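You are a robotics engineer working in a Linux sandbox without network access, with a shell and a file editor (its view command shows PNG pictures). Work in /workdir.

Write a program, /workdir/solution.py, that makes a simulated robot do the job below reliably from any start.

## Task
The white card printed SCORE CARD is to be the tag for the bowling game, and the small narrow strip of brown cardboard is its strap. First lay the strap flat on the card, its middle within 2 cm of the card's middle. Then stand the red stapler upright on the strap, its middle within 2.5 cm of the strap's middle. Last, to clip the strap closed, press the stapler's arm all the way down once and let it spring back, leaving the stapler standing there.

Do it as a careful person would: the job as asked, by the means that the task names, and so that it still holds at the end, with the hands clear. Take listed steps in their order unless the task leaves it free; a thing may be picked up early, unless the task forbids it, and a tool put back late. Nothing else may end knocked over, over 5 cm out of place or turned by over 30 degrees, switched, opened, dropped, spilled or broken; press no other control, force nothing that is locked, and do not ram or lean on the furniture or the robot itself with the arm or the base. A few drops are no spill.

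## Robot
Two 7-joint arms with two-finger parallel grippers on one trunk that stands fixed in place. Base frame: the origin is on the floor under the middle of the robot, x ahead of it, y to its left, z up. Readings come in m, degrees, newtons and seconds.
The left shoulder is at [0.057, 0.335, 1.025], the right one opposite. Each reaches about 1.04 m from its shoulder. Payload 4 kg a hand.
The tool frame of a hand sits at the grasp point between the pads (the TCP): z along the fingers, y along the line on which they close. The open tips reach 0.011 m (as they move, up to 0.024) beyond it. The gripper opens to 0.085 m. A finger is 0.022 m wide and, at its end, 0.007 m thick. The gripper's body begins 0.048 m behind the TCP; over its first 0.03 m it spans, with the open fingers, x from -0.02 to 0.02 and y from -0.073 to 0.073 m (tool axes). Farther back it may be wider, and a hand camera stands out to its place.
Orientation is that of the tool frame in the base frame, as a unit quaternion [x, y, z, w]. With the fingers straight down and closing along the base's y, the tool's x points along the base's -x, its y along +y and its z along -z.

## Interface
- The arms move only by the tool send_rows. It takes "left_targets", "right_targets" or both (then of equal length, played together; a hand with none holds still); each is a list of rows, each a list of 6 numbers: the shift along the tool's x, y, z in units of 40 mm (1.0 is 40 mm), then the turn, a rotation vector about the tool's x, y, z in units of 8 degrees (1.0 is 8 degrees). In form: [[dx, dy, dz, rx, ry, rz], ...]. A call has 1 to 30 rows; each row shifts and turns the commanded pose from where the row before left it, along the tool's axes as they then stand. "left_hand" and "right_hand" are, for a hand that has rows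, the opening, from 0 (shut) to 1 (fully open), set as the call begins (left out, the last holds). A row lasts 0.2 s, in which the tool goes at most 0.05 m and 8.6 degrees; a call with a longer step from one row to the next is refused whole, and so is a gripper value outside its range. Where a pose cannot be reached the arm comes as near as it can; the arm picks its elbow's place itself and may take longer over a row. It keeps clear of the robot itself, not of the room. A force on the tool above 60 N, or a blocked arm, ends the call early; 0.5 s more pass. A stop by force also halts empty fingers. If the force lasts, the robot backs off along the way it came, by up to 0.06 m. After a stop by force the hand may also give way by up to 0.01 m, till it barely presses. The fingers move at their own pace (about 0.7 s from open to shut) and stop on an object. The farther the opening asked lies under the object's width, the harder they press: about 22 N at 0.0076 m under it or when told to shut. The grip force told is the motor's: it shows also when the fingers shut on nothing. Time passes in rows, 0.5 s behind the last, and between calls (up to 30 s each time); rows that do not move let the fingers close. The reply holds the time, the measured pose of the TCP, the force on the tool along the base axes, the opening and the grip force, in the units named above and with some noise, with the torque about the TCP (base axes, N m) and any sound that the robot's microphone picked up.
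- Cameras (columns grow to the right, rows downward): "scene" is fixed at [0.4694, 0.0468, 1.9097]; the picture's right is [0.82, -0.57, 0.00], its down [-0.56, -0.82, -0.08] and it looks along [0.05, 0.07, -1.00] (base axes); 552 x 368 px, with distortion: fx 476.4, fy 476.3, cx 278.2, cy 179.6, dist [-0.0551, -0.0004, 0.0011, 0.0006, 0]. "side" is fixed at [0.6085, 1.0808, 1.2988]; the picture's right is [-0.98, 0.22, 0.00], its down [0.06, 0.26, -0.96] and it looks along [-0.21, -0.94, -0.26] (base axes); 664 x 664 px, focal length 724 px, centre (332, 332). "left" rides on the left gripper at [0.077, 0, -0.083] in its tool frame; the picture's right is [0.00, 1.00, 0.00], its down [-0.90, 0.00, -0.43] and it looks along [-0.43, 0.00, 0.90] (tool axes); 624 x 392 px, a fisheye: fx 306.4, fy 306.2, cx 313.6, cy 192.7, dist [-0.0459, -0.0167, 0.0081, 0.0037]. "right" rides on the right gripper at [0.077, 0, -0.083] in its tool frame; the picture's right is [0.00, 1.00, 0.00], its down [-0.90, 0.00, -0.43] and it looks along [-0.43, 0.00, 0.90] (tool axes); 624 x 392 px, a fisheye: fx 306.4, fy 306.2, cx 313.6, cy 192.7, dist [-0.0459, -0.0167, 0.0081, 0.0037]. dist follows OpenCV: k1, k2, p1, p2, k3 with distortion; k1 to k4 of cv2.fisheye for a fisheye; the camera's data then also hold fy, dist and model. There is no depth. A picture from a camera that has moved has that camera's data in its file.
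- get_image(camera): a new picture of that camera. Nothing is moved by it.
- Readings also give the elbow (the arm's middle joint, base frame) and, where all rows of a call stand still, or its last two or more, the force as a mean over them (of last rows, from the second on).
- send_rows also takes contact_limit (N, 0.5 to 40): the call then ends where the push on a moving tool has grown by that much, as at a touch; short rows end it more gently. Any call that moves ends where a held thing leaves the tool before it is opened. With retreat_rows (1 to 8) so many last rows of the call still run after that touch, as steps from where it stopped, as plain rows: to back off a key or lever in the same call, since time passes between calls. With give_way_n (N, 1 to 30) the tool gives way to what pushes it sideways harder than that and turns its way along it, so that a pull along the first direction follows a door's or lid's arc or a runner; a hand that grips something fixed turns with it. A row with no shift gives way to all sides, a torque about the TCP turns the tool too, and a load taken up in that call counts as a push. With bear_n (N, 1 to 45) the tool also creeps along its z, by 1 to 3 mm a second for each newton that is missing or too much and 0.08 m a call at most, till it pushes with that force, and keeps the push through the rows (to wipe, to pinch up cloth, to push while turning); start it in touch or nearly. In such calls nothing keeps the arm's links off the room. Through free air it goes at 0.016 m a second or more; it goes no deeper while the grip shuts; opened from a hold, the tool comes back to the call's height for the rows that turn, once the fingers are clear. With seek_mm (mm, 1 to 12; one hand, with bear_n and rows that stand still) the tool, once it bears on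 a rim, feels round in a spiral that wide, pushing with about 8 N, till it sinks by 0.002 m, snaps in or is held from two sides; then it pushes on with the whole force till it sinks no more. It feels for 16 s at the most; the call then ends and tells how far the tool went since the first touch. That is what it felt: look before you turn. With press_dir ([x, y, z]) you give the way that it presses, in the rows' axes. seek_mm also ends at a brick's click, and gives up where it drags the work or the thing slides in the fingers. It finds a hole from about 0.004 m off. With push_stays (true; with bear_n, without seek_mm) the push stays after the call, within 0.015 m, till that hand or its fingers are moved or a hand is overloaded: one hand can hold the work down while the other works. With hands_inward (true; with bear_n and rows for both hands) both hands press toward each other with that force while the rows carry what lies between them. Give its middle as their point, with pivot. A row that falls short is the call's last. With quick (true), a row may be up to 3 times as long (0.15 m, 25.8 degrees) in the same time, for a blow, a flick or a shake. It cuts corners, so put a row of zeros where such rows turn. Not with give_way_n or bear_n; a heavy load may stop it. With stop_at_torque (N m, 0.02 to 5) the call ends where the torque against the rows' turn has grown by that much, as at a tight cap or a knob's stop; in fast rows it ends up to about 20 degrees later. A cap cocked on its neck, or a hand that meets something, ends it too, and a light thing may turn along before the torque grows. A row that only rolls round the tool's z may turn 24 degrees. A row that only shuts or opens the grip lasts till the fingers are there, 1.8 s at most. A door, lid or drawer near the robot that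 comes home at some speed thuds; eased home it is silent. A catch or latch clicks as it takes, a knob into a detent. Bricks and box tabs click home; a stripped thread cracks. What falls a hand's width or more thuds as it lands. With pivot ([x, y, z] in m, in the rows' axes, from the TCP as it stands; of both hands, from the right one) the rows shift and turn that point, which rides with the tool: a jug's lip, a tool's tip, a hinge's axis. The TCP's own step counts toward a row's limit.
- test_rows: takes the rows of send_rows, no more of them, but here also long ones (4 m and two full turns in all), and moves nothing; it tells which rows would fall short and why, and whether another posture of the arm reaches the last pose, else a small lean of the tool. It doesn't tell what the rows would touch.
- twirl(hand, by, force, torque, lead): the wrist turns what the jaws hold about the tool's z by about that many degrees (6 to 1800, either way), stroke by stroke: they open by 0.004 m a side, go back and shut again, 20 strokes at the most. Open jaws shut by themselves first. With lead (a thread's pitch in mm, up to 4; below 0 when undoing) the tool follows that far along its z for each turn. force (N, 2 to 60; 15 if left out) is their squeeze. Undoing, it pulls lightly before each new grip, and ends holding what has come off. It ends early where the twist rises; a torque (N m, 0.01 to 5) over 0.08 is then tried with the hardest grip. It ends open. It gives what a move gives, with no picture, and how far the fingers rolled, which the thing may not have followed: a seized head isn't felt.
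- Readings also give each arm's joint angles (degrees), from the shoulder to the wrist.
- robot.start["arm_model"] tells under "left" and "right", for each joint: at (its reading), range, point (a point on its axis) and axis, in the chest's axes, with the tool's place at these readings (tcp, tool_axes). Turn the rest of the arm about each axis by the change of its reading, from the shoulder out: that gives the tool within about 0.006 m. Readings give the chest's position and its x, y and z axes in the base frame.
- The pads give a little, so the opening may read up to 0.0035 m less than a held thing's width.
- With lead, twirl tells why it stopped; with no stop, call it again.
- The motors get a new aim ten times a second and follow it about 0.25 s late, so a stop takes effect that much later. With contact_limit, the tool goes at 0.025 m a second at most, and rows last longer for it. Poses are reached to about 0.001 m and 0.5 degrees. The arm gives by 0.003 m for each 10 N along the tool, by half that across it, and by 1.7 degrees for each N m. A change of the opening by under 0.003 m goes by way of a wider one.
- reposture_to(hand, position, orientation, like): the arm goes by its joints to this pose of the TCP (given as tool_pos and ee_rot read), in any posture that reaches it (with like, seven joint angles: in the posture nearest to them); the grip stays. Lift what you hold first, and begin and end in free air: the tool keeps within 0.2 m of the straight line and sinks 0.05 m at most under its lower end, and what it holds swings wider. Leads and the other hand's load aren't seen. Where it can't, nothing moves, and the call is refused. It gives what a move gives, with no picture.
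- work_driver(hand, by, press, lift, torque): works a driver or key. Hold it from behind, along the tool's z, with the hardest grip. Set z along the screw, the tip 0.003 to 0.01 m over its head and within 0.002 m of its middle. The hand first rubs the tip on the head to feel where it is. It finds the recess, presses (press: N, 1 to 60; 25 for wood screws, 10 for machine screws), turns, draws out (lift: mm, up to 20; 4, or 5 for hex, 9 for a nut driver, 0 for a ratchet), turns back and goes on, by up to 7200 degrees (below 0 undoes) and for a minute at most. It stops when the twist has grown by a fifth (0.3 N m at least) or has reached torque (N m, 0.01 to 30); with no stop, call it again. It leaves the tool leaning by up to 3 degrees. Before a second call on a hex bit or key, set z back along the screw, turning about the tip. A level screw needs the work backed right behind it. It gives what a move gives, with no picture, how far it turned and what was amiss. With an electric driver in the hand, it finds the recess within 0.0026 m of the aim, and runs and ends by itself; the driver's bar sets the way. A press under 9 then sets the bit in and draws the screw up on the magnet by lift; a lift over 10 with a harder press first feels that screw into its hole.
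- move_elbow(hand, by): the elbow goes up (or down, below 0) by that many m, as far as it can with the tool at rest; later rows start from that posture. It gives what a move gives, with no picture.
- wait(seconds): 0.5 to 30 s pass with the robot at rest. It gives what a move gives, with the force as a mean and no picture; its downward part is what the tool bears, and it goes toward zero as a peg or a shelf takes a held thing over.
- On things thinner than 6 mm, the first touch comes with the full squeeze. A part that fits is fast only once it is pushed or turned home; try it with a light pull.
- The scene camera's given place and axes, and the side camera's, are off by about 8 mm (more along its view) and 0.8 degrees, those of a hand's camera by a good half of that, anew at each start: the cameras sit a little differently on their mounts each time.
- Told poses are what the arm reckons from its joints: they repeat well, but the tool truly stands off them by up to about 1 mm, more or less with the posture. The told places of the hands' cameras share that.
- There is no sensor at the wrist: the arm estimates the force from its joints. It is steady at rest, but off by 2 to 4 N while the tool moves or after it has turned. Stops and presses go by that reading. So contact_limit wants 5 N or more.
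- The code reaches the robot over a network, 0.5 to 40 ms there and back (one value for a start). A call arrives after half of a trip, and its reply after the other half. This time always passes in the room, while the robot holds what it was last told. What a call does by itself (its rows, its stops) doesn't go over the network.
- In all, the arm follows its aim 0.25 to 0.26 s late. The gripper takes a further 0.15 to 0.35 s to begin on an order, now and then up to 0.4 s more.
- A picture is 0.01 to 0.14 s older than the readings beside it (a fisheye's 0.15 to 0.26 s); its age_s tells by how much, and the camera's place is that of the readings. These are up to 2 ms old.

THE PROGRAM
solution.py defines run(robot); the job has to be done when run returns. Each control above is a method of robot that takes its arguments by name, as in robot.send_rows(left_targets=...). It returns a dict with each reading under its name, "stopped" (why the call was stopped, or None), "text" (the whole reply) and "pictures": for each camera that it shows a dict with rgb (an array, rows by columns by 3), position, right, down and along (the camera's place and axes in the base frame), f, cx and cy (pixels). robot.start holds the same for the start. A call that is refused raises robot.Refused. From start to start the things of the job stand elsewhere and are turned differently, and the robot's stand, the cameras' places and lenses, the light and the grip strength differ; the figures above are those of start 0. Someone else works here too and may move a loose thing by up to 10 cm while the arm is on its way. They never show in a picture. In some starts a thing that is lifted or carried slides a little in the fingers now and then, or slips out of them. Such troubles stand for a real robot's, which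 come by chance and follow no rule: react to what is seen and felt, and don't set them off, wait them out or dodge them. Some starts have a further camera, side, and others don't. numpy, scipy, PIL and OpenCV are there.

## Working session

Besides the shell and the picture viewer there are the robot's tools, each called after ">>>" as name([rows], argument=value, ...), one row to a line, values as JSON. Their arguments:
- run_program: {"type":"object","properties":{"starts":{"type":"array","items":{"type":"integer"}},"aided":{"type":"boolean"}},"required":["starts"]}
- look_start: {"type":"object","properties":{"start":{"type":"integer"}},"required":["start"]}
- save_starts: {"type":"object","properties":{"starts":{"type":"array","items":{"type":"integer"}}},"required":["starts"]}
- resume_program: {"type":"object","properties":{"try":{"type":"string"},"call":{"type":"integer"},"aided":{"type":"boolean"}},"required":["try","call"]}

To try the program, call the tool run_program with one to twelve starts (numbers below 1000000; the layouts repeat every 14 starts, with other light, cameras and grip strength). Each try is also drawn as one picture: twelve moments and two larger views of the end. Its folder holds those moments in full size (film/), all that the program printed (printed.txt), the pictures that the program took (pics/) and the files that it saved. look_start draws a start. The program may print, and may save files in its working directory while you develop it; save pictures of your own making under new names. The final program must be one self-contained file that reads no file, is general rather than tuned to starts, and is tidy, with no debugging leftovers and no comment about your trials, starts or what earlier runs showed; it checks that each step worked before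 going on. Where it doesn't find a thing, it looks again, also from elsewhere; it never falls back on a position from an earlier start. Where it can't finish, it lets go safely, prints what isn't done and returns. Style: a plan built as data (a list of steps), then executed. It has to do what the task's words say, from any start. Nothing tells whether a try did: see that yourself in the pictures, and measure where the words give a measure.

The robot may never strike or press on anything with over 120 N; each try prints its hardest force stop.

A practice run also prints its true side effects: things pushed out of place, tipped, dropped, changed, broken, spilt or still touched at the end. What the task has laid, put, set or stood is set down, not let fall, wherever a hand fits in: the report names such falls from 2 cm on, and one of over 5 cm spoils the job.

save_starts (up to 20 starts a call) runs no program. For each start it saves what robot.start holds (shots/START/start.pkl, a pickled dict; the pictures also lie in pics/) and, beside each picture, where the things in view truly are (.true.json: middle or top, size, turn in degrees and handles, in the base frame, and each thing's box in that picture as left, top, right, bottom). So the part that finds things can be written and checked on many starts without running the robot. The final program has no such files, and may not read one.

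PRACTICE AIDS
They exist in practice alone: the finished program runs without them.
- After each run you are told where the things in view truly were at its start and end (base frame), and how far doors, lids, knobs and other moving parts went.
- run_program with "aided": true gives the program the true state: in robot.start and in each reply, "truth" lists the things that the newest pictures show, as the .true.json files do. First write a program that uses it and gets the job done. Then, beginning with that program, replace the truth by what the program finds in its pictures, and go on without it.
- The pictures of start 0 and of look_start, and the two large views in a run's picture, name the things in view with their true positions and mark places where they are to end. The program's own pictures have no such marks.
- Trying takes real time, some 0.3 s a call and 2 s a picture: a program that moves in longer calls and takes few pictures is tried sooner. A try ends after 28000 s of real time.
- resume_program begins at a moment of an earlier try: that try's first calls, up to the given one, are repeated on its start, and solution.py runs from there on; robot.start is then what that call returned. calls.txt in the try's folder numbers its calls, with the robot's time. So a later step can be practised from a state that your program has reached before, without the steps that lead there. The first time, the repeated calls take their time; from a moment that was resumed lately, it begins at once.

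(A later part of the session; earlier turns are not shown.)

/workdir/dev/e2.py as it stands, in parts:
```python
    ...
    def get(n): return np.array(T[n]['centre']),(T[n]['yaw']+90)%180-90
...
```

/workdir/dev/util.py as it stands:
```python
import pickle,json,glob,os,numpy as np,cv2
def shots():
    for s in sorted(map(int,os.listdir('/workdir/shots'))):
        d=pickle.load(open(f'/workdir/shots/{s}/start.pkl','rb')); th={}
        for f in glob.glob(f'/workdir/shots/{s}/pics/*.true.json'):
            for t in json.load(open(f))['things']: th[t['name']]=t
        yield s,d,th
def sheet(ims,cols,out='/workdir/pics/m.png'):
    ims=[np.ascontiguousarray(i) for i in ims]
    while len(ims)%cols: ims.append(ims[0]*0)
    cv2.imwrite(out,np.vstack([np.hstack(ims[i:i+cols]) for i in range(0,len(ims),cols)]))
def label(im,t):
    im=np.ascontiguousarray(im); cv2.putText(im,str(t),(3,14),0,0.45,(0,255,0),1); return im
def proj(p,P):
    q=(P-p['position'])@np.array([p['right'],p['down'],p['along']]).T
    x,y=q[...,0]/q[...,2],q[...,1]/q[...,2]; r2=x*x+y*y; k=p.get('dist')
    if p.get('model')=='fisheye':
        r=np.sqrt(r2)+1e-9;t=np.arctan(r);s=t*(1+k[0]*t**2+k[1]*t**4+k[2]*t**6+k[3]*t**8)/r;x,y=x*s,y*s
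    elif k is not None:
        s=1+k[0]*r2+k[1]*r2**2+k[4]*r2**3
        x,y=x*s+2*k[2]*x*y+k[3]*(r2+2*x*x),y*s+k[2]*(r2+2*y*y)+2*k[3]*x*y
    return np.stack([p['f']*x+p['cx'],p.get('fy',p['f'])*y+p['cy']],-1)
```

View /workdir/pics/m.png

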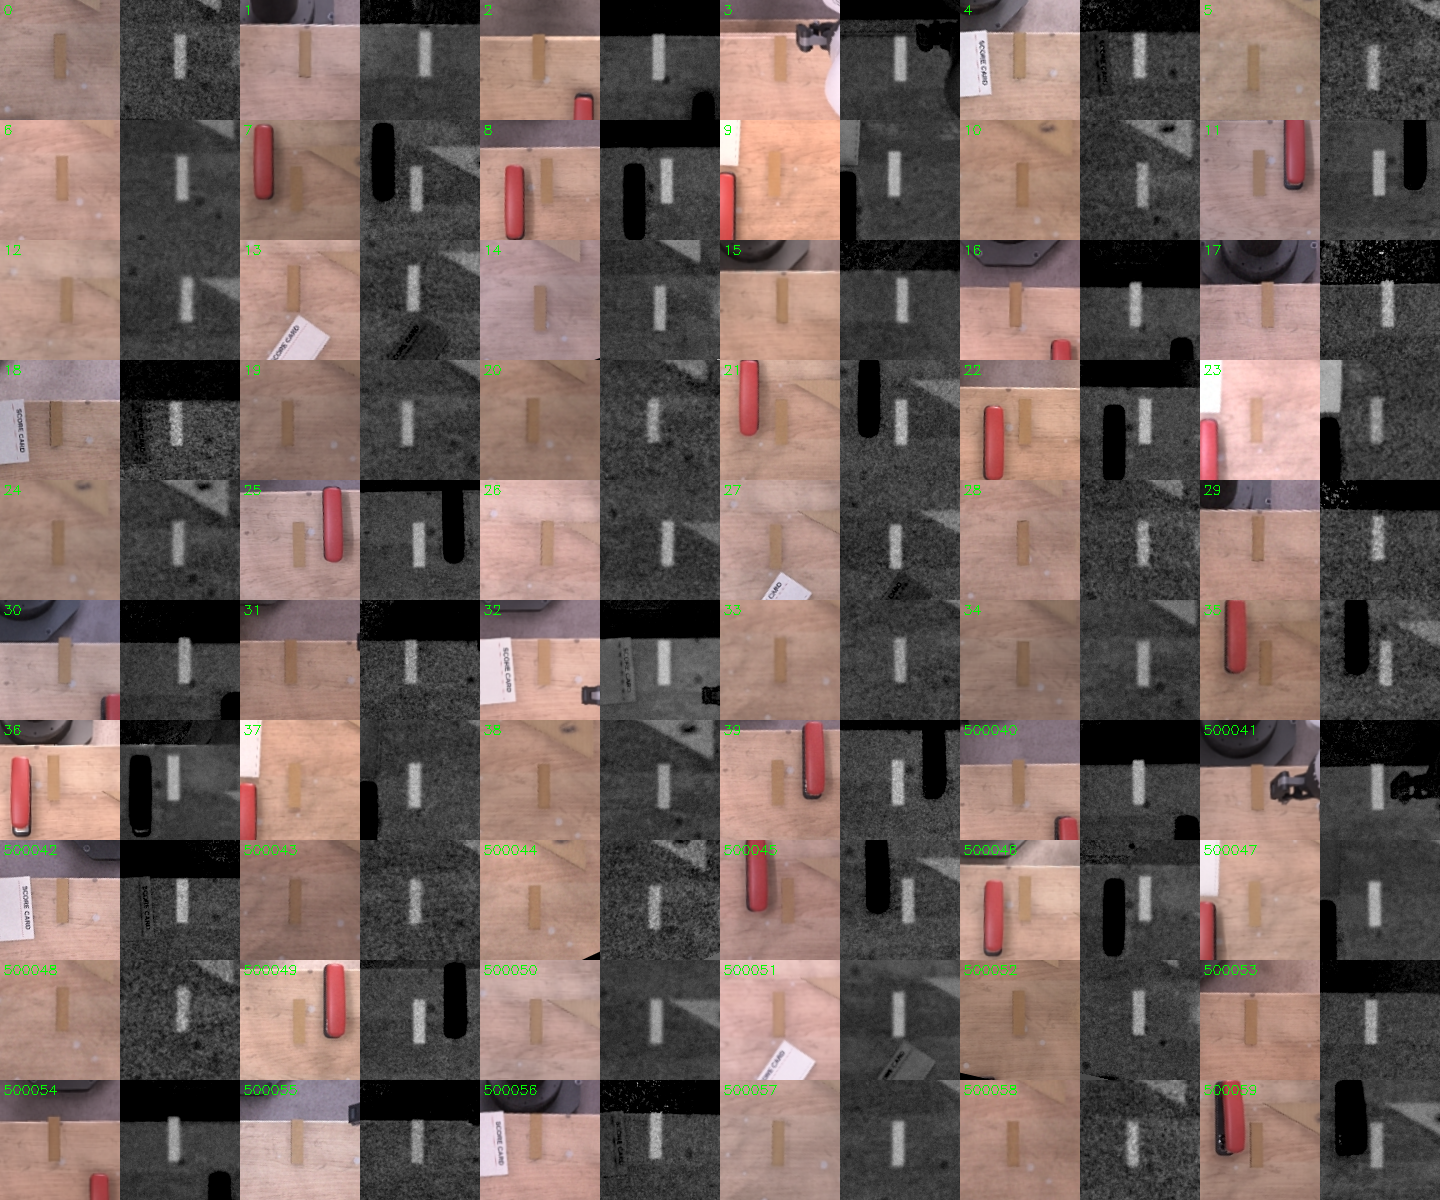

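View /workdir/pics/m2.png

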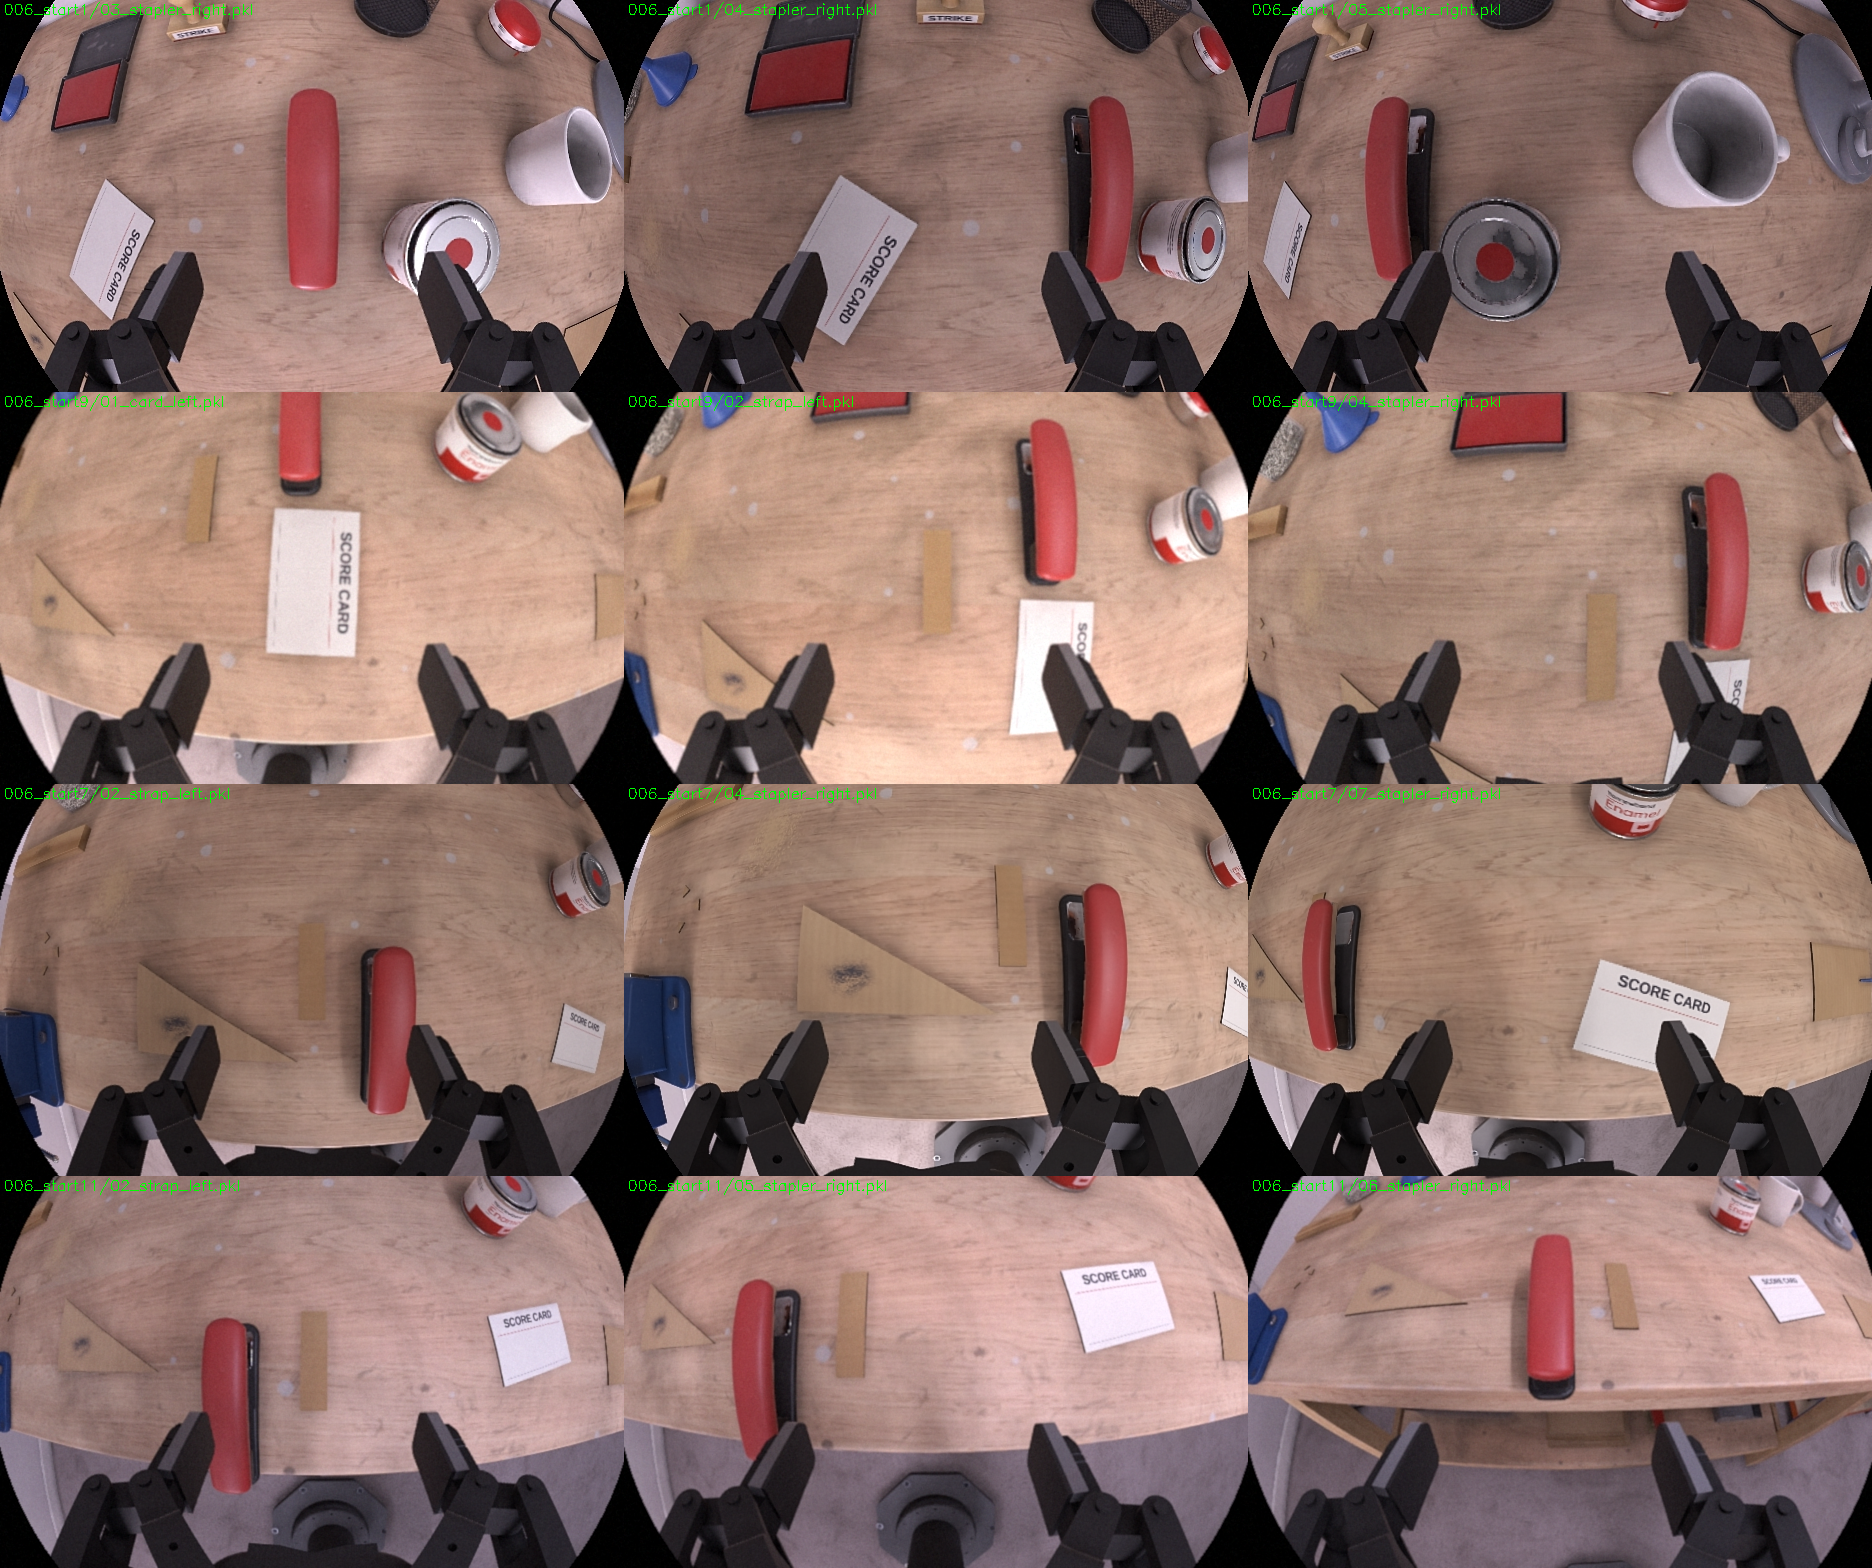

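```bash
cd /workdir/dev; cat > t2.py <<'E'
from util import *
from scipy.spatial.transform import Rotation as Rot
ims=[];A=[]
for s,d,th in shots():
  for h in ('left','right'):
    p=d['pictures'][h]; R=Rot.from_quat(d[h+'_ee_rot']).as_matrix(); t=np.array(d[h+'_tool_pos'])
    A.append([s,*(R.T@(p['position']-t)),*(R.T@p['along']),*(R.T@p['right']),p['f'],p['cx'],p['cy'],*p['rgb'].shape[:2]])
    if s in (1,7,9,21) :
        Z=4
        im=cv2.resize(p['rgb'][...,::-1],None,fx=Z,fy=Z,interpolation=cv2.INTER_CUBIC)
        for sg in (-1,1):
          for x in (-0.011,0.011):
            for y in (0.0426,0.0496):
              for z in (0.011,-0.0265):
                uv=proj(p,t+R@[x,sg*y,z]); cv2.circle(im,tuple(int(a) for a in (uv+0.5)*Z),3,(0,255,0),-1)
        im=im[215*Z:375*Z]
        ims.append(label(cv2.resize(np.hstack([im[110*Z:240*Z],im[390*Z:520*Z]]),None,fx=.6,fy=.6,interpolation=cv2.INTER_AREA),f'{s}{h}'))
A=np.array(A); np.set_printoptions(precision=3,suppress=True,linewidth=200)
print(A.min(0));print(A.max(0)); print(A[:40:2,[0,1,2,3,4,6,10]])
sheet(ims,2)
E
python3 t2.py
```

```text
Traceback (most recent call last):
  File "/workdir/dev/t2.py", line 17, in <module>
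    ims.append(label(cv2.resize(np.hstack([im[110*Z:240*Z],im[390*Z:520*Z]]),None,fx=.6,fy=.6,interpolation=cv2.INTER_AREA),f'{s}{h}'))
                                ~~~~~~~~~^^^^^^^^^^^^^^^^^^^^^^^^^^^^^^^^^^^
ValueError: all the input array dimensions except for the concatenation axis must match exactly, but along dimension 0, the array at index 0 has size 200 and the array at index 1 has size 0
```

View /workdir/pics/m.png

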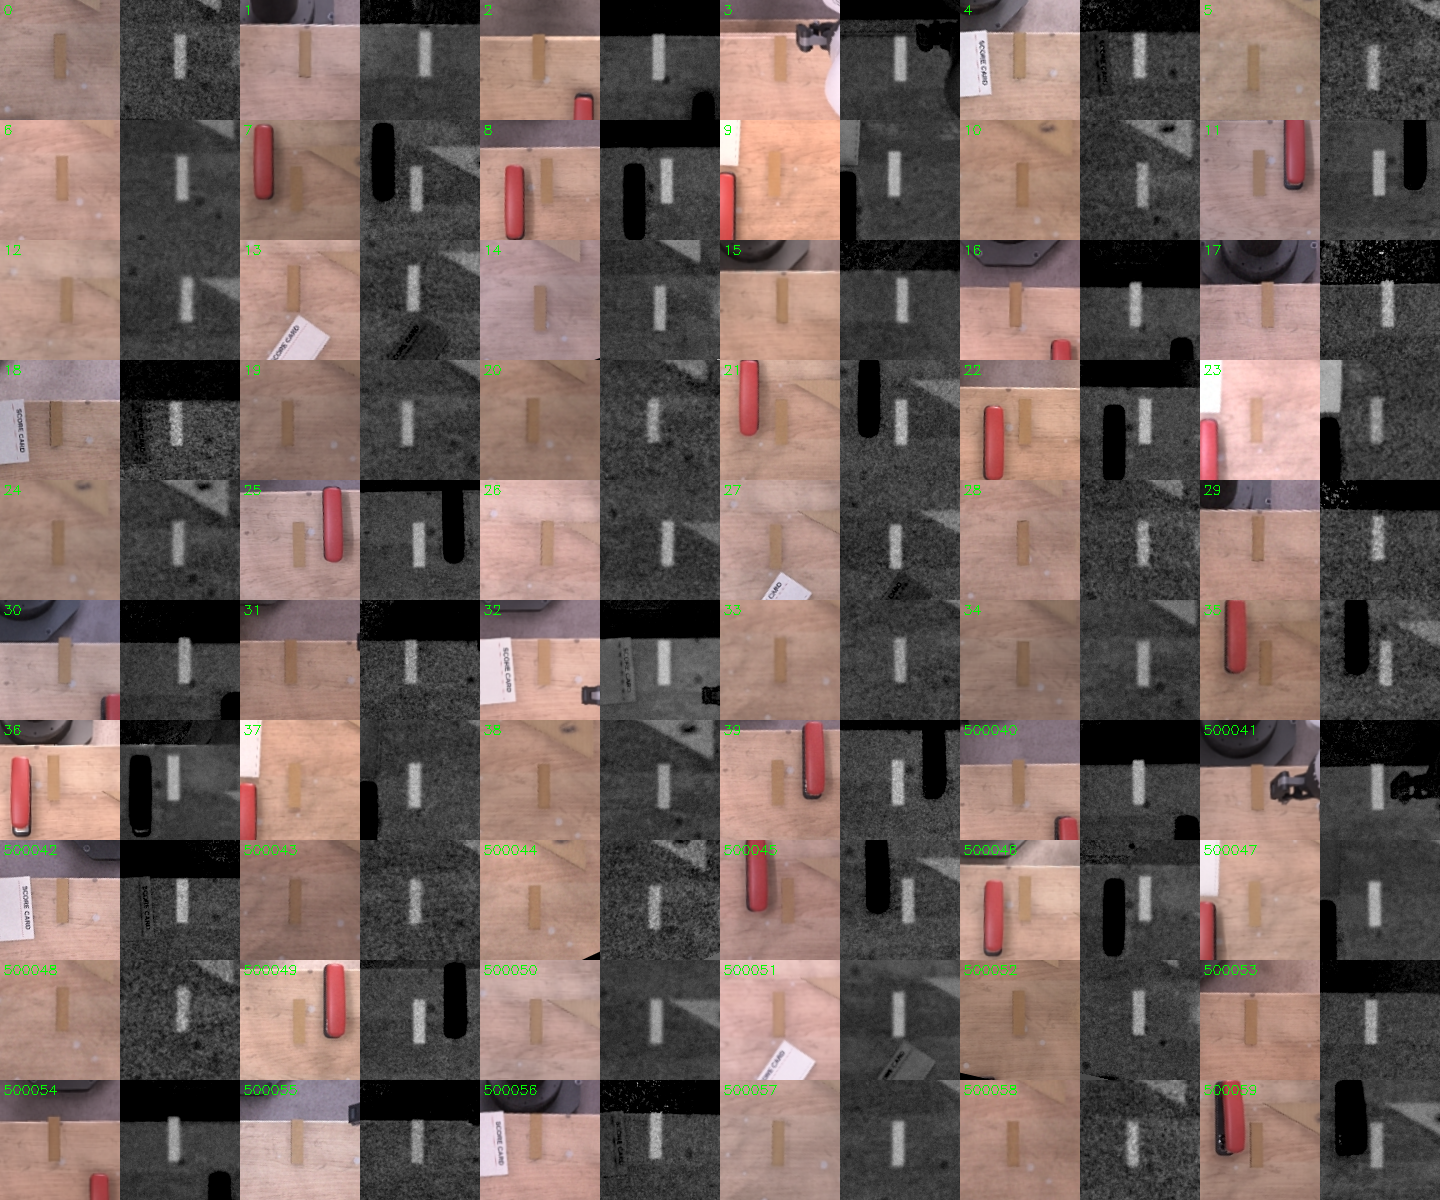

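```bash
cd /workdir/dev; sed -i 's/im\[110\*Z:240\*Z\],im\[390\*Z:520\*Z\]/im[:,110*Z:240*Z],im[:,390*Z:520*Z]/; s/(1,7,9,21)/(1,7,9)/' t2.py; python3 t2.py
```

```text
[  0.      0.076  -0.001  -0.083  -0.433  -0.002   0.901  -0.002   1.     -0.003 306.4   313.6   192.7   392.    624.   ]
[500059.         0.078      0.001     -0.083     -0.428      0.003      0.904      0.003      1.         0.003    306.4      313.6      192.7      392.       624.   ]
[[  0.      0.078  -0.001  -0.083  -0.429   0.903 306.4  ]
 [  1.      0.077   0.001  -0.083  -0.432   0.902 306.4  ]
 [  2.      0.076   0.     -0.083  -0.431   0.902 306.4  ]
 [  3.      0.076   0.001  -0.083  -0.43    0.903 306.4  ]
 [  4.      0.076   0.     -0.083  -0.431   0.902 306.4  ]
 [  5.      0.077  -0.001  -0.083  -0.429   0.903 306.4  ]
 [  6.      0.077   0.001  -0.083  -0.429   0.903 306.4  ]
 [  7.      0.077   0.     -0.083  -0.43    0.903 306.4  ]
 [  8.      0.076   0.     -0.083  -0.43    0.903 306.4  ]
 [  9.      0.076  -0.     -0.083  -0.43    0.903 306.4  ]
 [ 10.      0.076   0.001  -0.083  -0.43    0.903 306.4  ]
 [ 11.      0.076  -0.001  -0.083  -0.428   0.904 306.4  ]
 [ 12.      0.076  -0.     -0.083  -0.43    0.903 306.4  ]
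 [ 13.      0.078   0.     -0.083  -0.43    0.903 306.4  ]
 [ 14.      0.076  -0.001  -0.083  -0.431   0.902 306.4  ]
 [ 15.      0.077   0.001  -0.083  -0.431   0.902 306.4  ]
 [ 16.      0.076  -0.001  -0.083  -0.431   0.903 306.4  ]
 [ 17.      0.078   0.001  -0.083  -0.429   0.903 306.4  ]
 [ 18.      0.077  -0.001  -0.083  -0.431   0.902 306.4  ]
 [ 19.      0.076   0.     -0.083  -0.43    0.903 306.4  ]]
```

View /workdir/pics/m.png

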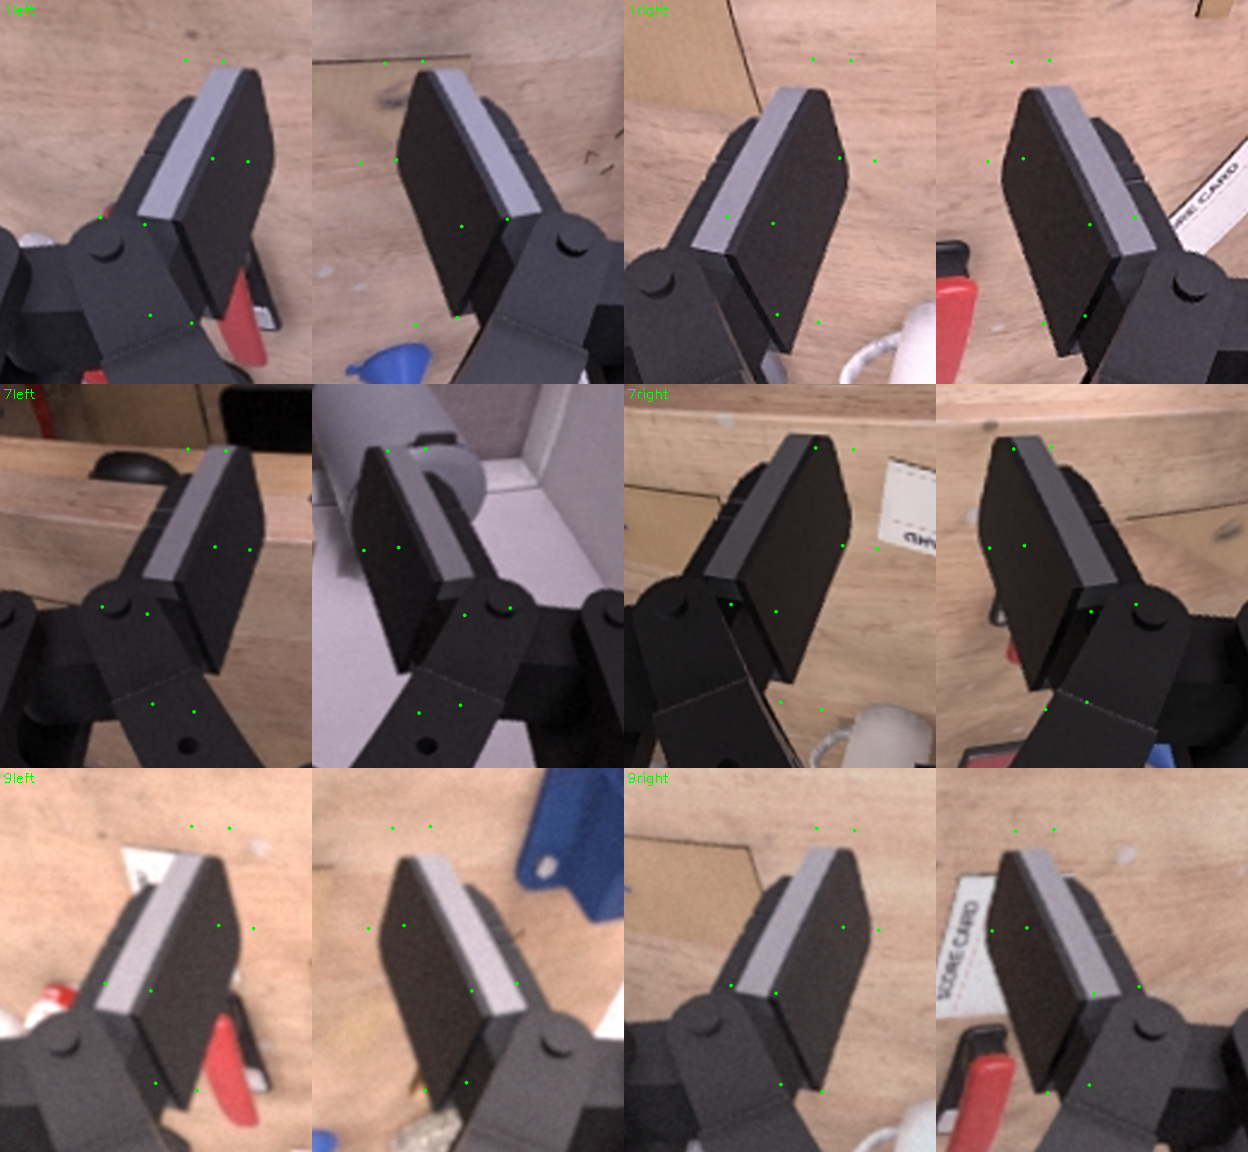

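```bash
cd /workdir/dev; cat > t3.py <<'E'
from util import *
np.set_printoptions(precision=2,suppress=True,linewidth=220)
rows=[]
def col(p,c,yaw,hx,hy):
    a=np.radians(yaw); g=np.linspace(-1,1,7); X,Y=np.meshgrid(g*hx,g*hy)
    P=np.stack([c[0]+X*np.cos(a)-Y*np.sin(a),c[1]+X*np.sin(a)+Y*np.cos(a),X*0+c[2]],-1)
    im=cv2.remap(p['rgb'],proj(p,P).astype(np.float32),None,cv2.INTER_LINEAR).reshape(-1,3)
    return im
def f(im):
    L=np.log(im.astype(np.float32)+4); return np.stack([L[...,0]-L[...,1],L[...,1]-L[...,2],L[...,1]],-1)
for s,d,th in shots():
    p=d['pictures']['scene']; F=f(p['rgb']); m=(F[...,0]>0.08)&(F[...,0]<0.5)&(F[...,1]>0.02)&(p['rgb'][...,1]>50)
    w=np.median(F[m],0)
    t=th['cardboard score card']; c=np.median(f(col(p,t['centre'],t['yaw'],.03,.01)),0)
    t=th['cardboard strip']; best=max(([dy,np.median(f(col(p,np.add(t['centre'],[0,dy,0]),0,.02,.005)),0)] for dy in np.arange(-.024,.025,.004)),key=lambda a:a[1][1]-.7*a[1][0])[1]
    t=th['stapler']; r=max((np.median(f(col(p,np.add(t['centre'],[0,dy,0.035]),0,.04,.008)),0) for dy in np.arange(-.024,.025,.004)),key=lambda a:a[0])
    rows.append([s%1000,*w,*(c-w),*(best-w),*(r-w)])
A=np.array(rows)
print('s | wood u v L | card | strap | red')
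print(np.percentile(A,[0,5,50,95,100],axis=0)); print(A[np.argsort(A[:,3])[-4:]])
E
python3 t3.py
```

```text
s | wood u v L | card | strap | red
[[ 0.    0.15  0.03  4.7  -0.26 -0.16  0.27  0.03  0.11 -0.19  0.52 -0.19 -0.88]
 [ 2.95  0.17  0.03  4.76 -0.18 -0.15  0.33  0.04  0.12 -0.17  0.57 -0.17 -0.78]
 [29.5   0.21  0.09  4.97 -0.15 -0.13  0.41  0.05  0.14 -0.1   0.64 -0.15 -0.67]
 [56.05  0.24  0.13  5.14 -0.14 -0.08  0.48  0.06  0.16 -0.02  0.69 -0.13 -0.57]
 [59.    0.28  0.16  5.23 -0.14 -0.03  0.54  0.07  0.18  0.    0.69 -0.1  -0.46]]
[[49.    0.18  0.09  5.14 -0.16 -0.1   0.41  0.05  0.16 -0.09  0.68 -0.13 -0.67]
 [ 9.    0.28  0.16  5.15 -0.26 -0.12  0.39  0.05  0.16 -0.06  0.65 -0.13 -0.66]
 [36.    0.22  0.11  5.2  -0.22 -0.11  0.35  0.05  0.15 -0.14  0.59 -0.14 -0.63]
 [23.    0.2   0.03  5.23 -0.2  -0.03  0.33  0.04  0.12 -0.06  0.62 -0.15 -0.65]]
```

```bash
cd /workdir/dev; cat > t4.py <<'E'
from util import *
ims=[]
for f in ['06_grip_side','14_grip_side','21_press_side','35_press_side']:
    r=pickle.load(open(f'../runs/003_start0/{f}.pkl','rb')); p=r['pictures']['side']
    if not ims: print(list(r))
    c=proj(p,np.array([t for t in r['truth'] if t['name']==('cardboard strip' if f[:2]=='06' else 'stapler')][0]['centre'])+[0,0,0.08])
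    ims.append(cv2.resize(cv2.getRectSubPix(p['rgb'][...,::-1].copy(),(190,220),tuple(map(float,c))),None,fx=2,fy=2,interpolation=cv2.INTER_CUBIC))
sheet(ims,4)
E
python3 t4.py
```

```text
['stopped', 'text', 'taken', 'truth', 'pictures']
```

View /workdir/pics/m.png

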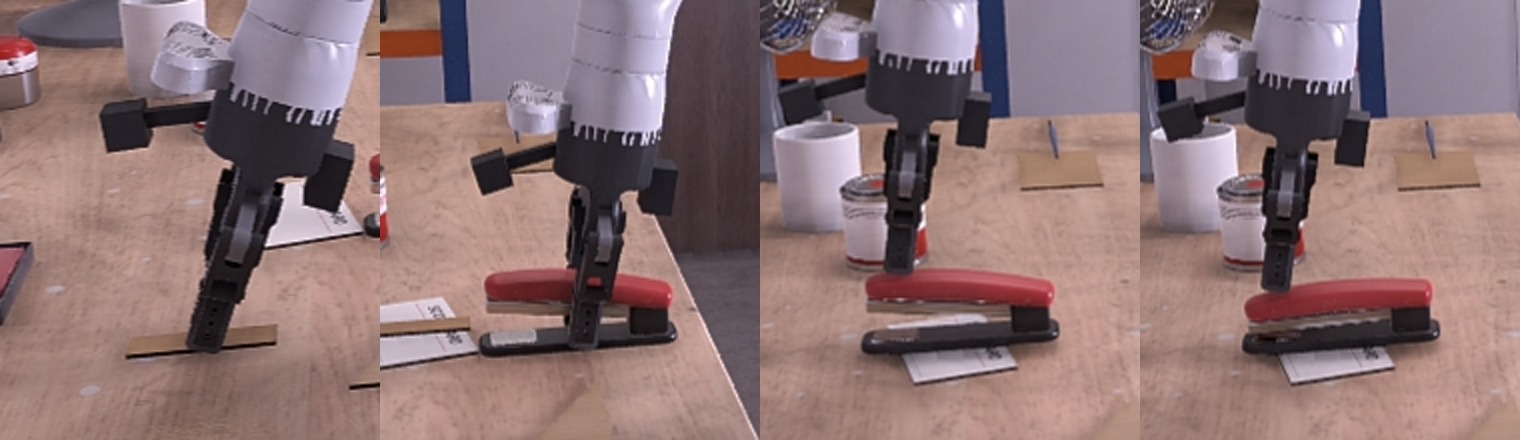

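```bash
cd /workdir/dev; cat > p1_geometry.py <<'E'
"""Lays the strap on the score card, stands the stapler on the strap and presses its arm once.

Lengths are in metres, angles in degrees, places in the robot's base frame.
"""
from collections import namedtuple
from dataclasses import dataclass
from itertools import product

import cv2
import numpy as np
from scipy.optimize import least_squares
from scipy.spatial import cKDTree
from scipy.spatial.transform import Rotation

UP = np.array([0.0, 0.0, 1.0])
HANDS = ("left", "right")
SIDE = {"left": 1, "right": -1}
USUAL_BENCH_HEIGHT = 0.88  # first guess; measured with a hand camera and by touch
WIDE_OPEN = 0.085
FINGER_HALF_WIDTH = 0.011
WRIST_TO_TCP = 0.31


# ---------------------------------------------------------------- geometry

@dataclass(frozen=True, eq=False)
class Pose:
    """A place and the axes (as columns) of a frame."""
    at: np.ndarray
    axes: np.ndarray

    def __matmul__(self, other):
        return Pose(self.carry(other.at), self.axes @ other.axes)

    def carry(self, points):
        return np.asarray(points) @ self.axes.T + self.at

    def inverse(self):
        return Pose(-self.at @ self.axes, self.axes.T)

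    def shifted(self, by):
        return Pose(self.at + by, self.axes)

    def at_height(self, z):
        return self.shifted((z - self.at[2]) * UP)

    def nudged(self, change):
        """Shifted along and turned about its own axes by six numbers."""
        turn = Rotation.from_rotvec(np.radians(change[3:])).as_matrix()
        return self @ Pose(np.asarray(change[:3], float), turn)

    @property
    def yaw(self):
        return float(np.degrees(np.arctan2(self.axes[1, 0], self.axes[0, 0])))

    @property
    def tilt(self):
        return float(np.degrees(np.arccos(np.clip(self.axes[2, 2], -1, 1))))


def level_pose(at, yaw):
    return Pose(np.array(at, float), Rotation.from_euler("z", yaw, degrees=True).as_matrix())


def tool_axes(yaw, lean):
    """Fingers down, camera towards yaw, fingertips swung out that way by lean."""
    return Rotation.from_euler("ZYX", [yaw, -lean, 180], degrees=True).as_matrix()


def wrap(angle, period=360):
    return (angle + period / 2) % period - period / 2


def apart(first, second):
    return float(np.linalg.norm((first.at - second.at)[:2]))


def box(xs, ys, zs):
    return np.array(list(product(xs, ys, zs)), float)


def tip_reach(opening):
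    """How far the fingertips stand beyond the TCP; they swing on a four-bar linkage."""
    return float(np.sqrt(0.0575 ** 2 - (opening / 2 - 0.0057) ** 2)) - 0.033


def finger_parts(opening):
    """The links of both fingers in the tool frame, as eight corners each."""
    y, z = opening / 2, tip_reach(opening)

    def link(half_width, near_ys, near_z, far_ys, far_z):
        xs = (-half_width, half_width)
        return np.stack([box(xs, near_ys, [near_z]), box(xs, far_ys, [far_z])], 1).reshape(8, 3)

    parts = [link(FINGER_HALF_WIDTH, (y, y + 0.007), z, (y, y + 0.007), z - 0.038),
             link(0.007, (y, y + 0.013), z - 0.008, (y, y + 0.014), z - 0.040),
             link(0.007, (y, y + 0.028), z - 0.045, (y, y + 0.031), z - 0.056),
             link(0.020, (y + 0.002, y + 0.015), z - 0.039, (0.006, 0.021), -0.078),
             link(0.014, (y + 0.020, y + 0.030), z - 0.047, (0.054, 0.070), -0.075)]
    return parts + [part * [1, -1, 1] for part in parts]


def stapler_arm_shape():
    """Points on the red arm in the stapler's frame: origin under its middle, x to the nose."""
    return ARM_SHAPE(*ARM_PARAMS)


def ARM_SHAPE(x0, hl, hw, zm, slope, up, hump, down, pe):
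    s, a = np.meshgrid(np.sin(np.linspace(-np.pi / 2, np.pi / 2, 31)), np.linspace(0, 2 * np.pi, 20, endpoint=False))
    girth = (1 - np.abs(s) ** pe) ** 0.4
    across, rise = (np.sign(c) * np.abs(c) ** 0.6 for c in (np.cos(a), np.sin(a)))
    z = zm + slope * s + girth * rise * np.where(rise > 0, up - hump * s ** 2, down)
    return np.stack([x0 + hl * s, hw * girth * across, z], -1).reshape(-1, 3)
ARM_PARAMS=(-0.001,0.071,0.0175,0.042,0.004,0.016,0.007,0.006,16)


Thing = namedtuple("Thing", "name length width height colour shape")
CARD = Thing("card", 0.127, 0.076, 0.003, "white", box((-0.0635, 0.0635), (-0.038, 0.038), [0.003]))
STRAP = Thing("strap", 0.090, 0.024, 0.003, "brown", box((-0.045, 0.045), (-0.012, 0.012), [0.003]))
STAPLER = Thing("stapler", 0.150, 0.038, 0.059, "red", stapler_arm_shape())
E
cat > p2_vision.py <<'E'


# ---------------------------------------------------------------- seeing

def ramp(values, low, high):
    return np.clip((values - low) / (high - low), 0, 1).astype(np.float32)


def sample(image, pixels):
    """The image at an array of pixel rows; zero outside it."""
    return cv2.remap(image, np.asarray(pixels, np.float32), None, cv2.INTER_LINEAR)


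class View:
    """A picture, its camera, and how well each pixel fits the colours that matter."""

    def __init__(self, picture, mount_error=np.zeros(6)):
        self.picture = picture
        axes = np.column_stack([picture["right"], picture["down"], picture["along"]])
        self.camera = Pose(np.array(picture["position"], float), axes).nudged(mount_error)
        rgb = cv2.GaussianBlur(np.asarray(picture["rgb"], np.float32), (0, 0), 0.7)
        self.clear = np.ones(rgb.shape[:2], np.float32)
        if picture.get("model") == "fisheye":
            rows, columns = np.indices(self.clear.shape)
            self.clear[np.hypot(columns - picture["cx"], rows - picture["cy"]) > picture["f"]] = 0
        self.colours = self.sort_colours(rgb)

    @staticmethod
    def sort_colours(rgb):
        """Colours are judged against the bench's wood, which cancels light and colour cast."""
        red, green, blue = np.moveaxis(np.log(rgb + 4), 2, 0)
        warm, yellow = red - green, green - blue
        wood = (warm > 0.08) & (warm < 0.45) & (yellow > 0.01) & (green > 3.9)
        if wood.mean() < 0.03:
            wood = green >= np.median(green)
        warm, yellow, light = (part - np.median(part[wood]) for part in (warm, yellow, green))
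        lit = ramp(light, -1.1, -0.7)
        return {"brown": ramp(np.minimum(yellow - 0.7 * warm, yellow), 0.01, 0.11) * lit,
                "white": ramp(-warm - yellow, 0.05, 0.22) * ramp(light, -0.35, 0.0),
                "red": ramp(warm, 0.15, 0.50) * ramp(light + warm, -1.3, -0.9),
                "wood": ramp(warm + yellow, -0.17, -0.09) * ramp(-warm, -0.25, -0.15) * lit,
                "dark": ramp(-np.exp(light), -1.0, -0.2)}

    def project(self, points):
        return self.lens(self.camera.inverse().carry(points))

    def lens(self, rays):
        """Pixels of points given in the camera's frame."""
        picture = self.picture
        k = np.zeros(5) if picture.get("dist") is None else picture["dist"]
        x, y, depth = np.moveaxis(rays, -1, 0)
        if picture.get("model") == "fisheye":
            radius = np.hypot(x, y) + 1e-9
            angle = np.arctan2(radius, depth)
            scale = angle * np.polyval([k[3], k[2], k[1], k[0], 1], np.minimum(angle ** 2, 2)) / radius
            x, y = x * scale, y * scale
        else:
            x, y = (part / np.maximum(depth, 0.01) for part in (x, y))
            r2 = np.minimum(x * x + y * y, 1.5)
            scale = np.polyval([k[4], k[1], k[0], 1], r2) + 2 * (k[2] * y + k[3] * x)
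            x, y = x * scale + k[3] * r2, y * scale + k[2] * r2
        return np.stack([picture["f"] * x + picture["cx"],
                         picture.get("fy", picture["f"]) * y + picture["cy"]], -1)

    def cover(self, points):
        """The pixels that the convex hull of the points takes up."""
        mask = np.zeros(self.clear.shape, np.uint8)
        hull = cv2.convexHull(np.clip(self.project(points), -3000, 3000).round().astype(np.int32))
        return cv2.fillConvexPoly(mask, hull, 1)

    def hide(self, parts):
        mask = np.max([self.cover(part) for part in parts], 0)
        self.clear[cv2.dilate(mask, np.ones((5, 5), np.uint8)) > 0] = 0

    def clear_for(self, thing):
        """Where the thing could show: the stapler may hide the flat things."""
        if thing is STAPLER:
            return self.clear
        in_front = cv2.dilate(self.colours["red"], np.ones((3, 3), np.uint8))
        return self.clear * (in_front < 0.5)


def find_edges(image, clear, starts, ends, reach):
    """For outline pieces in pixels, where the image falls off most steeply on their normals."""
    middles, runs = (starts + ends) / 2, ends - starts
    normals = runs[:, ::-1] * [1, -1] / (np.linalg.norm(runs, axis=1, keepdims=True) + 1e-9)
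    steps = np.arange(-reach - 1.5, reach + 1.6, 0.25)
    pixels = middles[:, None] + steps[:, None] * normals[:, None]
    values, seen = sample(image, pixels), sample(clear, pixels) > 0.99
    seen = seen[:, :-12] & seen[:, 12:]
    falls = (values[:, :-12] - values[:, 12:]) * seen
    steps = steps[6:-6]
    best = np.argmax(falls * (1 - 0.3 * (steps / reach) ** 2), 1)
    sharp = falls[np.arange(len(best)), best] > 0.15
    return middles + steps[best, None] * normals, normals, sharp, seen[:, len(steps) // 2]


def fit_outline(guess, spread, sights, reaches):
    """Moves a body till its outline lies on the edges in the pictures.

    spread is how far each of the pose's six numbers may be off (0 fixes it). A sight is a view,
    an image that is high inside the body, the usable pixels and a function that gives the
    outline's pieces for a pose. Returns the change, and the shares of the outline that are in
    view and, of those, that lie on an edge.
    """
    spread, amounts = np.asarray(spread, float), np.zeros(6)
    for reach in reaches:
        pose, matches, seen = guess.nudged(amounts * spread), [], []
        for view, image, clear, outline in sights:
            starts, ends = outline(pose)
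            edges, normals, sharp, in_view = find_edges(
                image, clear, view.project(pose.carry(starts)), view.project(pose.carry(ends)), reach)
            use = sharp & in_view
            matches.append((view, (starts + ends)[use] / 2, edges[use], normals[use]))
            seen.extend(in_view)

        def misses(trial):
            moved = guess.nudged(trial * spread)
            return np.concatenate([trial] + [((view.project(moved.carry(points)) - edges) * normals).sum(1)
                                             for view, points, edges, normals in matches])

        amounts = least_squares(misses, amounts, loss="soft_l1", max_nfev=8).x
    on_edge = np.sum(np.abs(misses(amounts)[6:]) < 0.6 * reaches[-1])
    return amounts * spread, float(np.mean(seen)), on_edge / max(sum(seen), 1)


def silhouette(shape, pose, view, pieces=90):
    """Short pieces round a convex shape's outline as the view sees it, in the shape's frame."""
    rays = (view.camera.inverse() @ pose).carry(shape)
    flat = (rays[:, :2] / np.maximum(rays[:, 2:], 0.005)).astype(np.float32)
    corners = cv2.convexHull(flat, returnPoints=False).ravel()
    ring = shape[np.append(corners, corners[0])]
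    way = np.append(0, np.cumsum(np.linalg.norm(np.diff(ring, axis=0), axis=1)))
    stops = np.linspace(0, way[-1], pieces + 1)
    points = np.column_stack([np.interp(stops, way, ring[:, axis]) for axis in range(3)])
    return points[:-1], points[1:]


Sighting = namedtuple("Sighting", "pose in_view agreement")
ON_BENCH = (0.02, 0.02, 0, 0, 0, 15)


def fit_thing(thing, guess, views, spread=ON_BENCH, reaches=(10, 5, 2.5)):
    sights = [(view, view.colours[thing.colour], view.clear_for(thing),
               lambda pose, view=view: silhouette(thing.shape, pose, view)) for view in views]
    change, in_view, agreement = fit_outline(guess, spread, sights, reaches)
    return Sighting(guess.nudged(change), in_view, agreement)


PAD = dict(y=0.0, tip=0.0, back=0.0)
def measure_mount(picture, tool, opening):
    """How a hand's camera sits off its told place, from the outline of the open finger pads."""
    view, y, z, x = View(picture), opening / 2+PAD['y'], tip_reach(opening)+PAD['tip'], FINGER_HALF_WIDTH+PAD['back']
    lines = [np.linspace([x, -y - 0.005, z], [x, -y - 0.001, z], 5),
             np.linspace([x - 0.003, -y, z], [0.003 - x, -y, z], 11),
             np.linspace([-x, -y, z - 0.004], [-x, -y, z - 0.036], 15),
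             np.linspace([-x, -y, z - 0.0375], [-x, -y - 0.002, z - 0.0375], 3)]
    lines += [line[::-1] * [1, -1, 1] for line in lines]
    pieces = np.vstack([line[:-1] for line in lines]), np.vstack([line[1:] for line in lines])
    from_camera = view.camera.inverse() @ tool
    sight = (view, view.colours["dark"], view.clear, lambda _: [from_camera.carry(part) for part in pieces])
    change, _, agreement = fit_outline(view.camera, [0.006] * 3 + [0.5] * 3, [sight], (24, 12, 5, 2))
    return -change, agreement


def top_down(centre, half_size, cell, z):
    """A square grid of points on a level plane; rows run along x, columns along y."""
    steps = np.arange(-half_size, half_size, cell)
    x, y = np.meshgrid(centre[0] + steps, centre[1] + steps, indexing="ij")
    return np.stack([x, y, np.full_like(x, z)], -1)


def likely_places(thing, view, centre, half_size, floor, count=4):
    """Poses at which a patch of the thing's colour and size stands out on all its sides."""
    cell, rim = 0.003, 0.010
    low, high = thing.shape.min(0), thing.shape.max(0)
    half_length, half_width, _ = (high - low) / 2
    grid = top_down(centre, half_size, cell, floor + (low[2] + high[2]) / 2)
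    pixels = view.project(grid)
    clear = sample(view.clear_for(thing), pixels)
    if thing is CARD:
        clear = clear * (sample(view.colours["brown"], pixels) < 0.6)
    colour = sample(view.colours[thing.colour], pixels) * clear
    radius = int(np.hypot(half_length + rim, half_width + rim) / cell) + 1
    dx, dy = (np.indices((2 * radius + 1,) * 2) - radius) * cell

    def mean_over(region, unseen):
        kernel = region.astype(np.float32) / region.sum()
        total, share = (cv2.filter2D(image, -1, kernel, borderType=cv2.BORDER_CONSTANT)
                        for image in (colour, clear))
        lacking = np.maximum(0.35 - share, 0)
        return (total + unseen * lacking) / (share + lacking)

    yaws, scores = np.arange(-90, 90, 10), []
    for yaw in np.radians(yaws):
        along, across = dx * np.cos(yaw) + dy * np.sin(yaw), dy * np.cos(yaw) - dx * np.sin(yaw)
        beyond_end, beyond_side = np.abs(along) - half_length, np.abs(across) - half_width
        inside = (beyond_end < 0) & (beyond_side < -0.001)
        ends = (beyond_end > 0.003) & (beyond_end < rim) & (beyond_side < 0)
        sides = (beyond_side > 0.003) & (beyond_side < rim) & (beyond_end < 0)
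        within = [mean_over(inside & half, 0.0) for half in (along > 0, along < 0)]
        around = [mean_over(part, 0.3) for part in (ends & (along > 0), ends & (along < 0),
                                                    sides & (across > 0), sides & (across < 0))]
        scores.append(np.min(within, 0) - 0.5 * np.max(around, 0) - 0.5 * np.mean(around, 0))
    score, turn = np.max(scores, 0), np.argmax(scores, 0)
    peaks = np.argwhere((score > 0.2) & (score >= cv2.dilate(score, np.ones((21, 21), np.uint8))))
    peaks = sorted(map(tuple, peaks), key=lambda peak: -score[peak])[:count]
    return [(float(score[peak]), level_pose(grid[peak], yaws[turn[peak]]).at_height(floor)) for peak in peaks]


def spot(thing, view, centre, half_size, floor):
    """Everything in the view that has the thing's colour and outline, the best first."""
    found = []
    for contrast, guess in likely_places(thing, view, centre, half_size, floor):
        sighting = fit_thing(thing, guess, [view])
        found.append((contrast + sighting.agreement, contrast, sighting))
    return sorted(found, key=lambda entry: -entry[0])
E
cat p1_geometry.py p2_vision.py > core.py
cat > t5.py <<'E'
from util import *
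from core import *
import time
np.set_printoptions(precision=2,suppress=True,linewidth=220)
N={'card':'cardboard score card','strap':'cardboard strip','stapler':'stapler'}
M=[];R={k:[] for k in N}; t0=time.time()
for s,d,th in shots():
    for h in HANDS:
        tool=Pose(np.array(d[h+'_tool_pos']),Rotation.from_quat(d[h+'_ee_rot']).as_matrix())
        m,a=measure_mount(d['pictures'][h],tool,d[h+'_opening']); M.append([*(m[:3]*1000),*m[3:],a])
    v=View(d['pictures']['scene'])
    for T in (CARD,STRAP,STAPLER):
        f=spot(T,v,(0.7,0),0.6,0.88); t=th[N[T.name]]
        good=[e for e in f if np.linalg.norm(e[2].pose.at[:2]-t['centre'][:2])<0.05]; bad=[e for e in f if not any(e is g for g in good)]
        if not good: print('miss',s,T.name); continue
        g=good[0]; b=bad[0] if bad else (0,0,Sighting(None,0,0))
        R[T.name].append([s%1000,np.linalg.norm(g[2].pose.at[:2]-t['centre'][:2])*1000,abs(wrap(g[2].pose.yaw-t['yaw'],180)),g[1],g[2].in_view,g[2].agreement,b[1],b[2].in_view,b[2].agreement,g[0]-b[0]])
print(time.time()-t0)
M=np.array(M); print(M.mean(0),M.std(0),np.percentile(M[:,6],[0,5,25,50]))
for k in R: print(k,'s err yaw contrast inview agree | false c v a | margin'); print(np.percentile(R[k],[0,5,50,95,100],axis=0))
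E
python3 t5.py
```

```text
297.53609323501587
[-0.18  2.52 -0.74  1.06  0.03  0.02  0.83] [2.86 3.29 5.3  1.12 0.2  0.3  0.04] [0.72 0.75 0.8  0.83]
card s err yaw contrast inview agree | false c v a | margin
[[ 0.    0.6   0.    0.38  0.9   0.83  0.22  0.27  0.18  0.07]
 [ 2.95  2.52  0.03  0.73  0.98  0.97  0.29  0.44  0.28  0.47]
 [29.5  12.19  0.35  0.89  1.    1.    0.48  0.81  0.48  0.89]
 [56.05 21.83  1.23  0.94  1.    1.    0.57  1.    0.92  1.21]
 [59.   28.07  1.42  0.95  1.    1.    0.65  1.    1.    1.36]]
strap s err yaw contrast inview agree | false c v a | margin
[[ 0.    1.1   0.03  0.69  1.    0.93  0.2   0.36  0.42  0.5 ]
 [ 2.95  3.71  0.07  0.71  1.    0.96  0.22  0.5   0.46  0.54]
 [29.5  12.41  0.42  0.83  1.    1.    0.38  1.    0.64  0.81]
 [56.05 19.79  1.18  0.91  1.    1.    0.5   1.    0.83  1.03]
 [59.   28.17  2.19  0.94  1.    1.    0.56  1.    0.98  1.21]]
stapler s err yaw contrast inview agree | false c v a | margin
[[ 0.    2.28  0.11  0.73  1.    0.94  0.    0.    0.    0.58]
 [ 2.95  3.07  0.14  0.76  1.    0.97  0.    0.    0.    0.87]
 [29.5  11.27  0.85  0.87  1.    1.    0.35  1.    0.28  1.23]
 [56.05 19.13  2.31  0.94  1.    1.    0.44  1.    0.45  1.9 ]
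 [59.   30.06  3.06  0.96  1.    1.    0.55  1.    0.73  1.92]]
```

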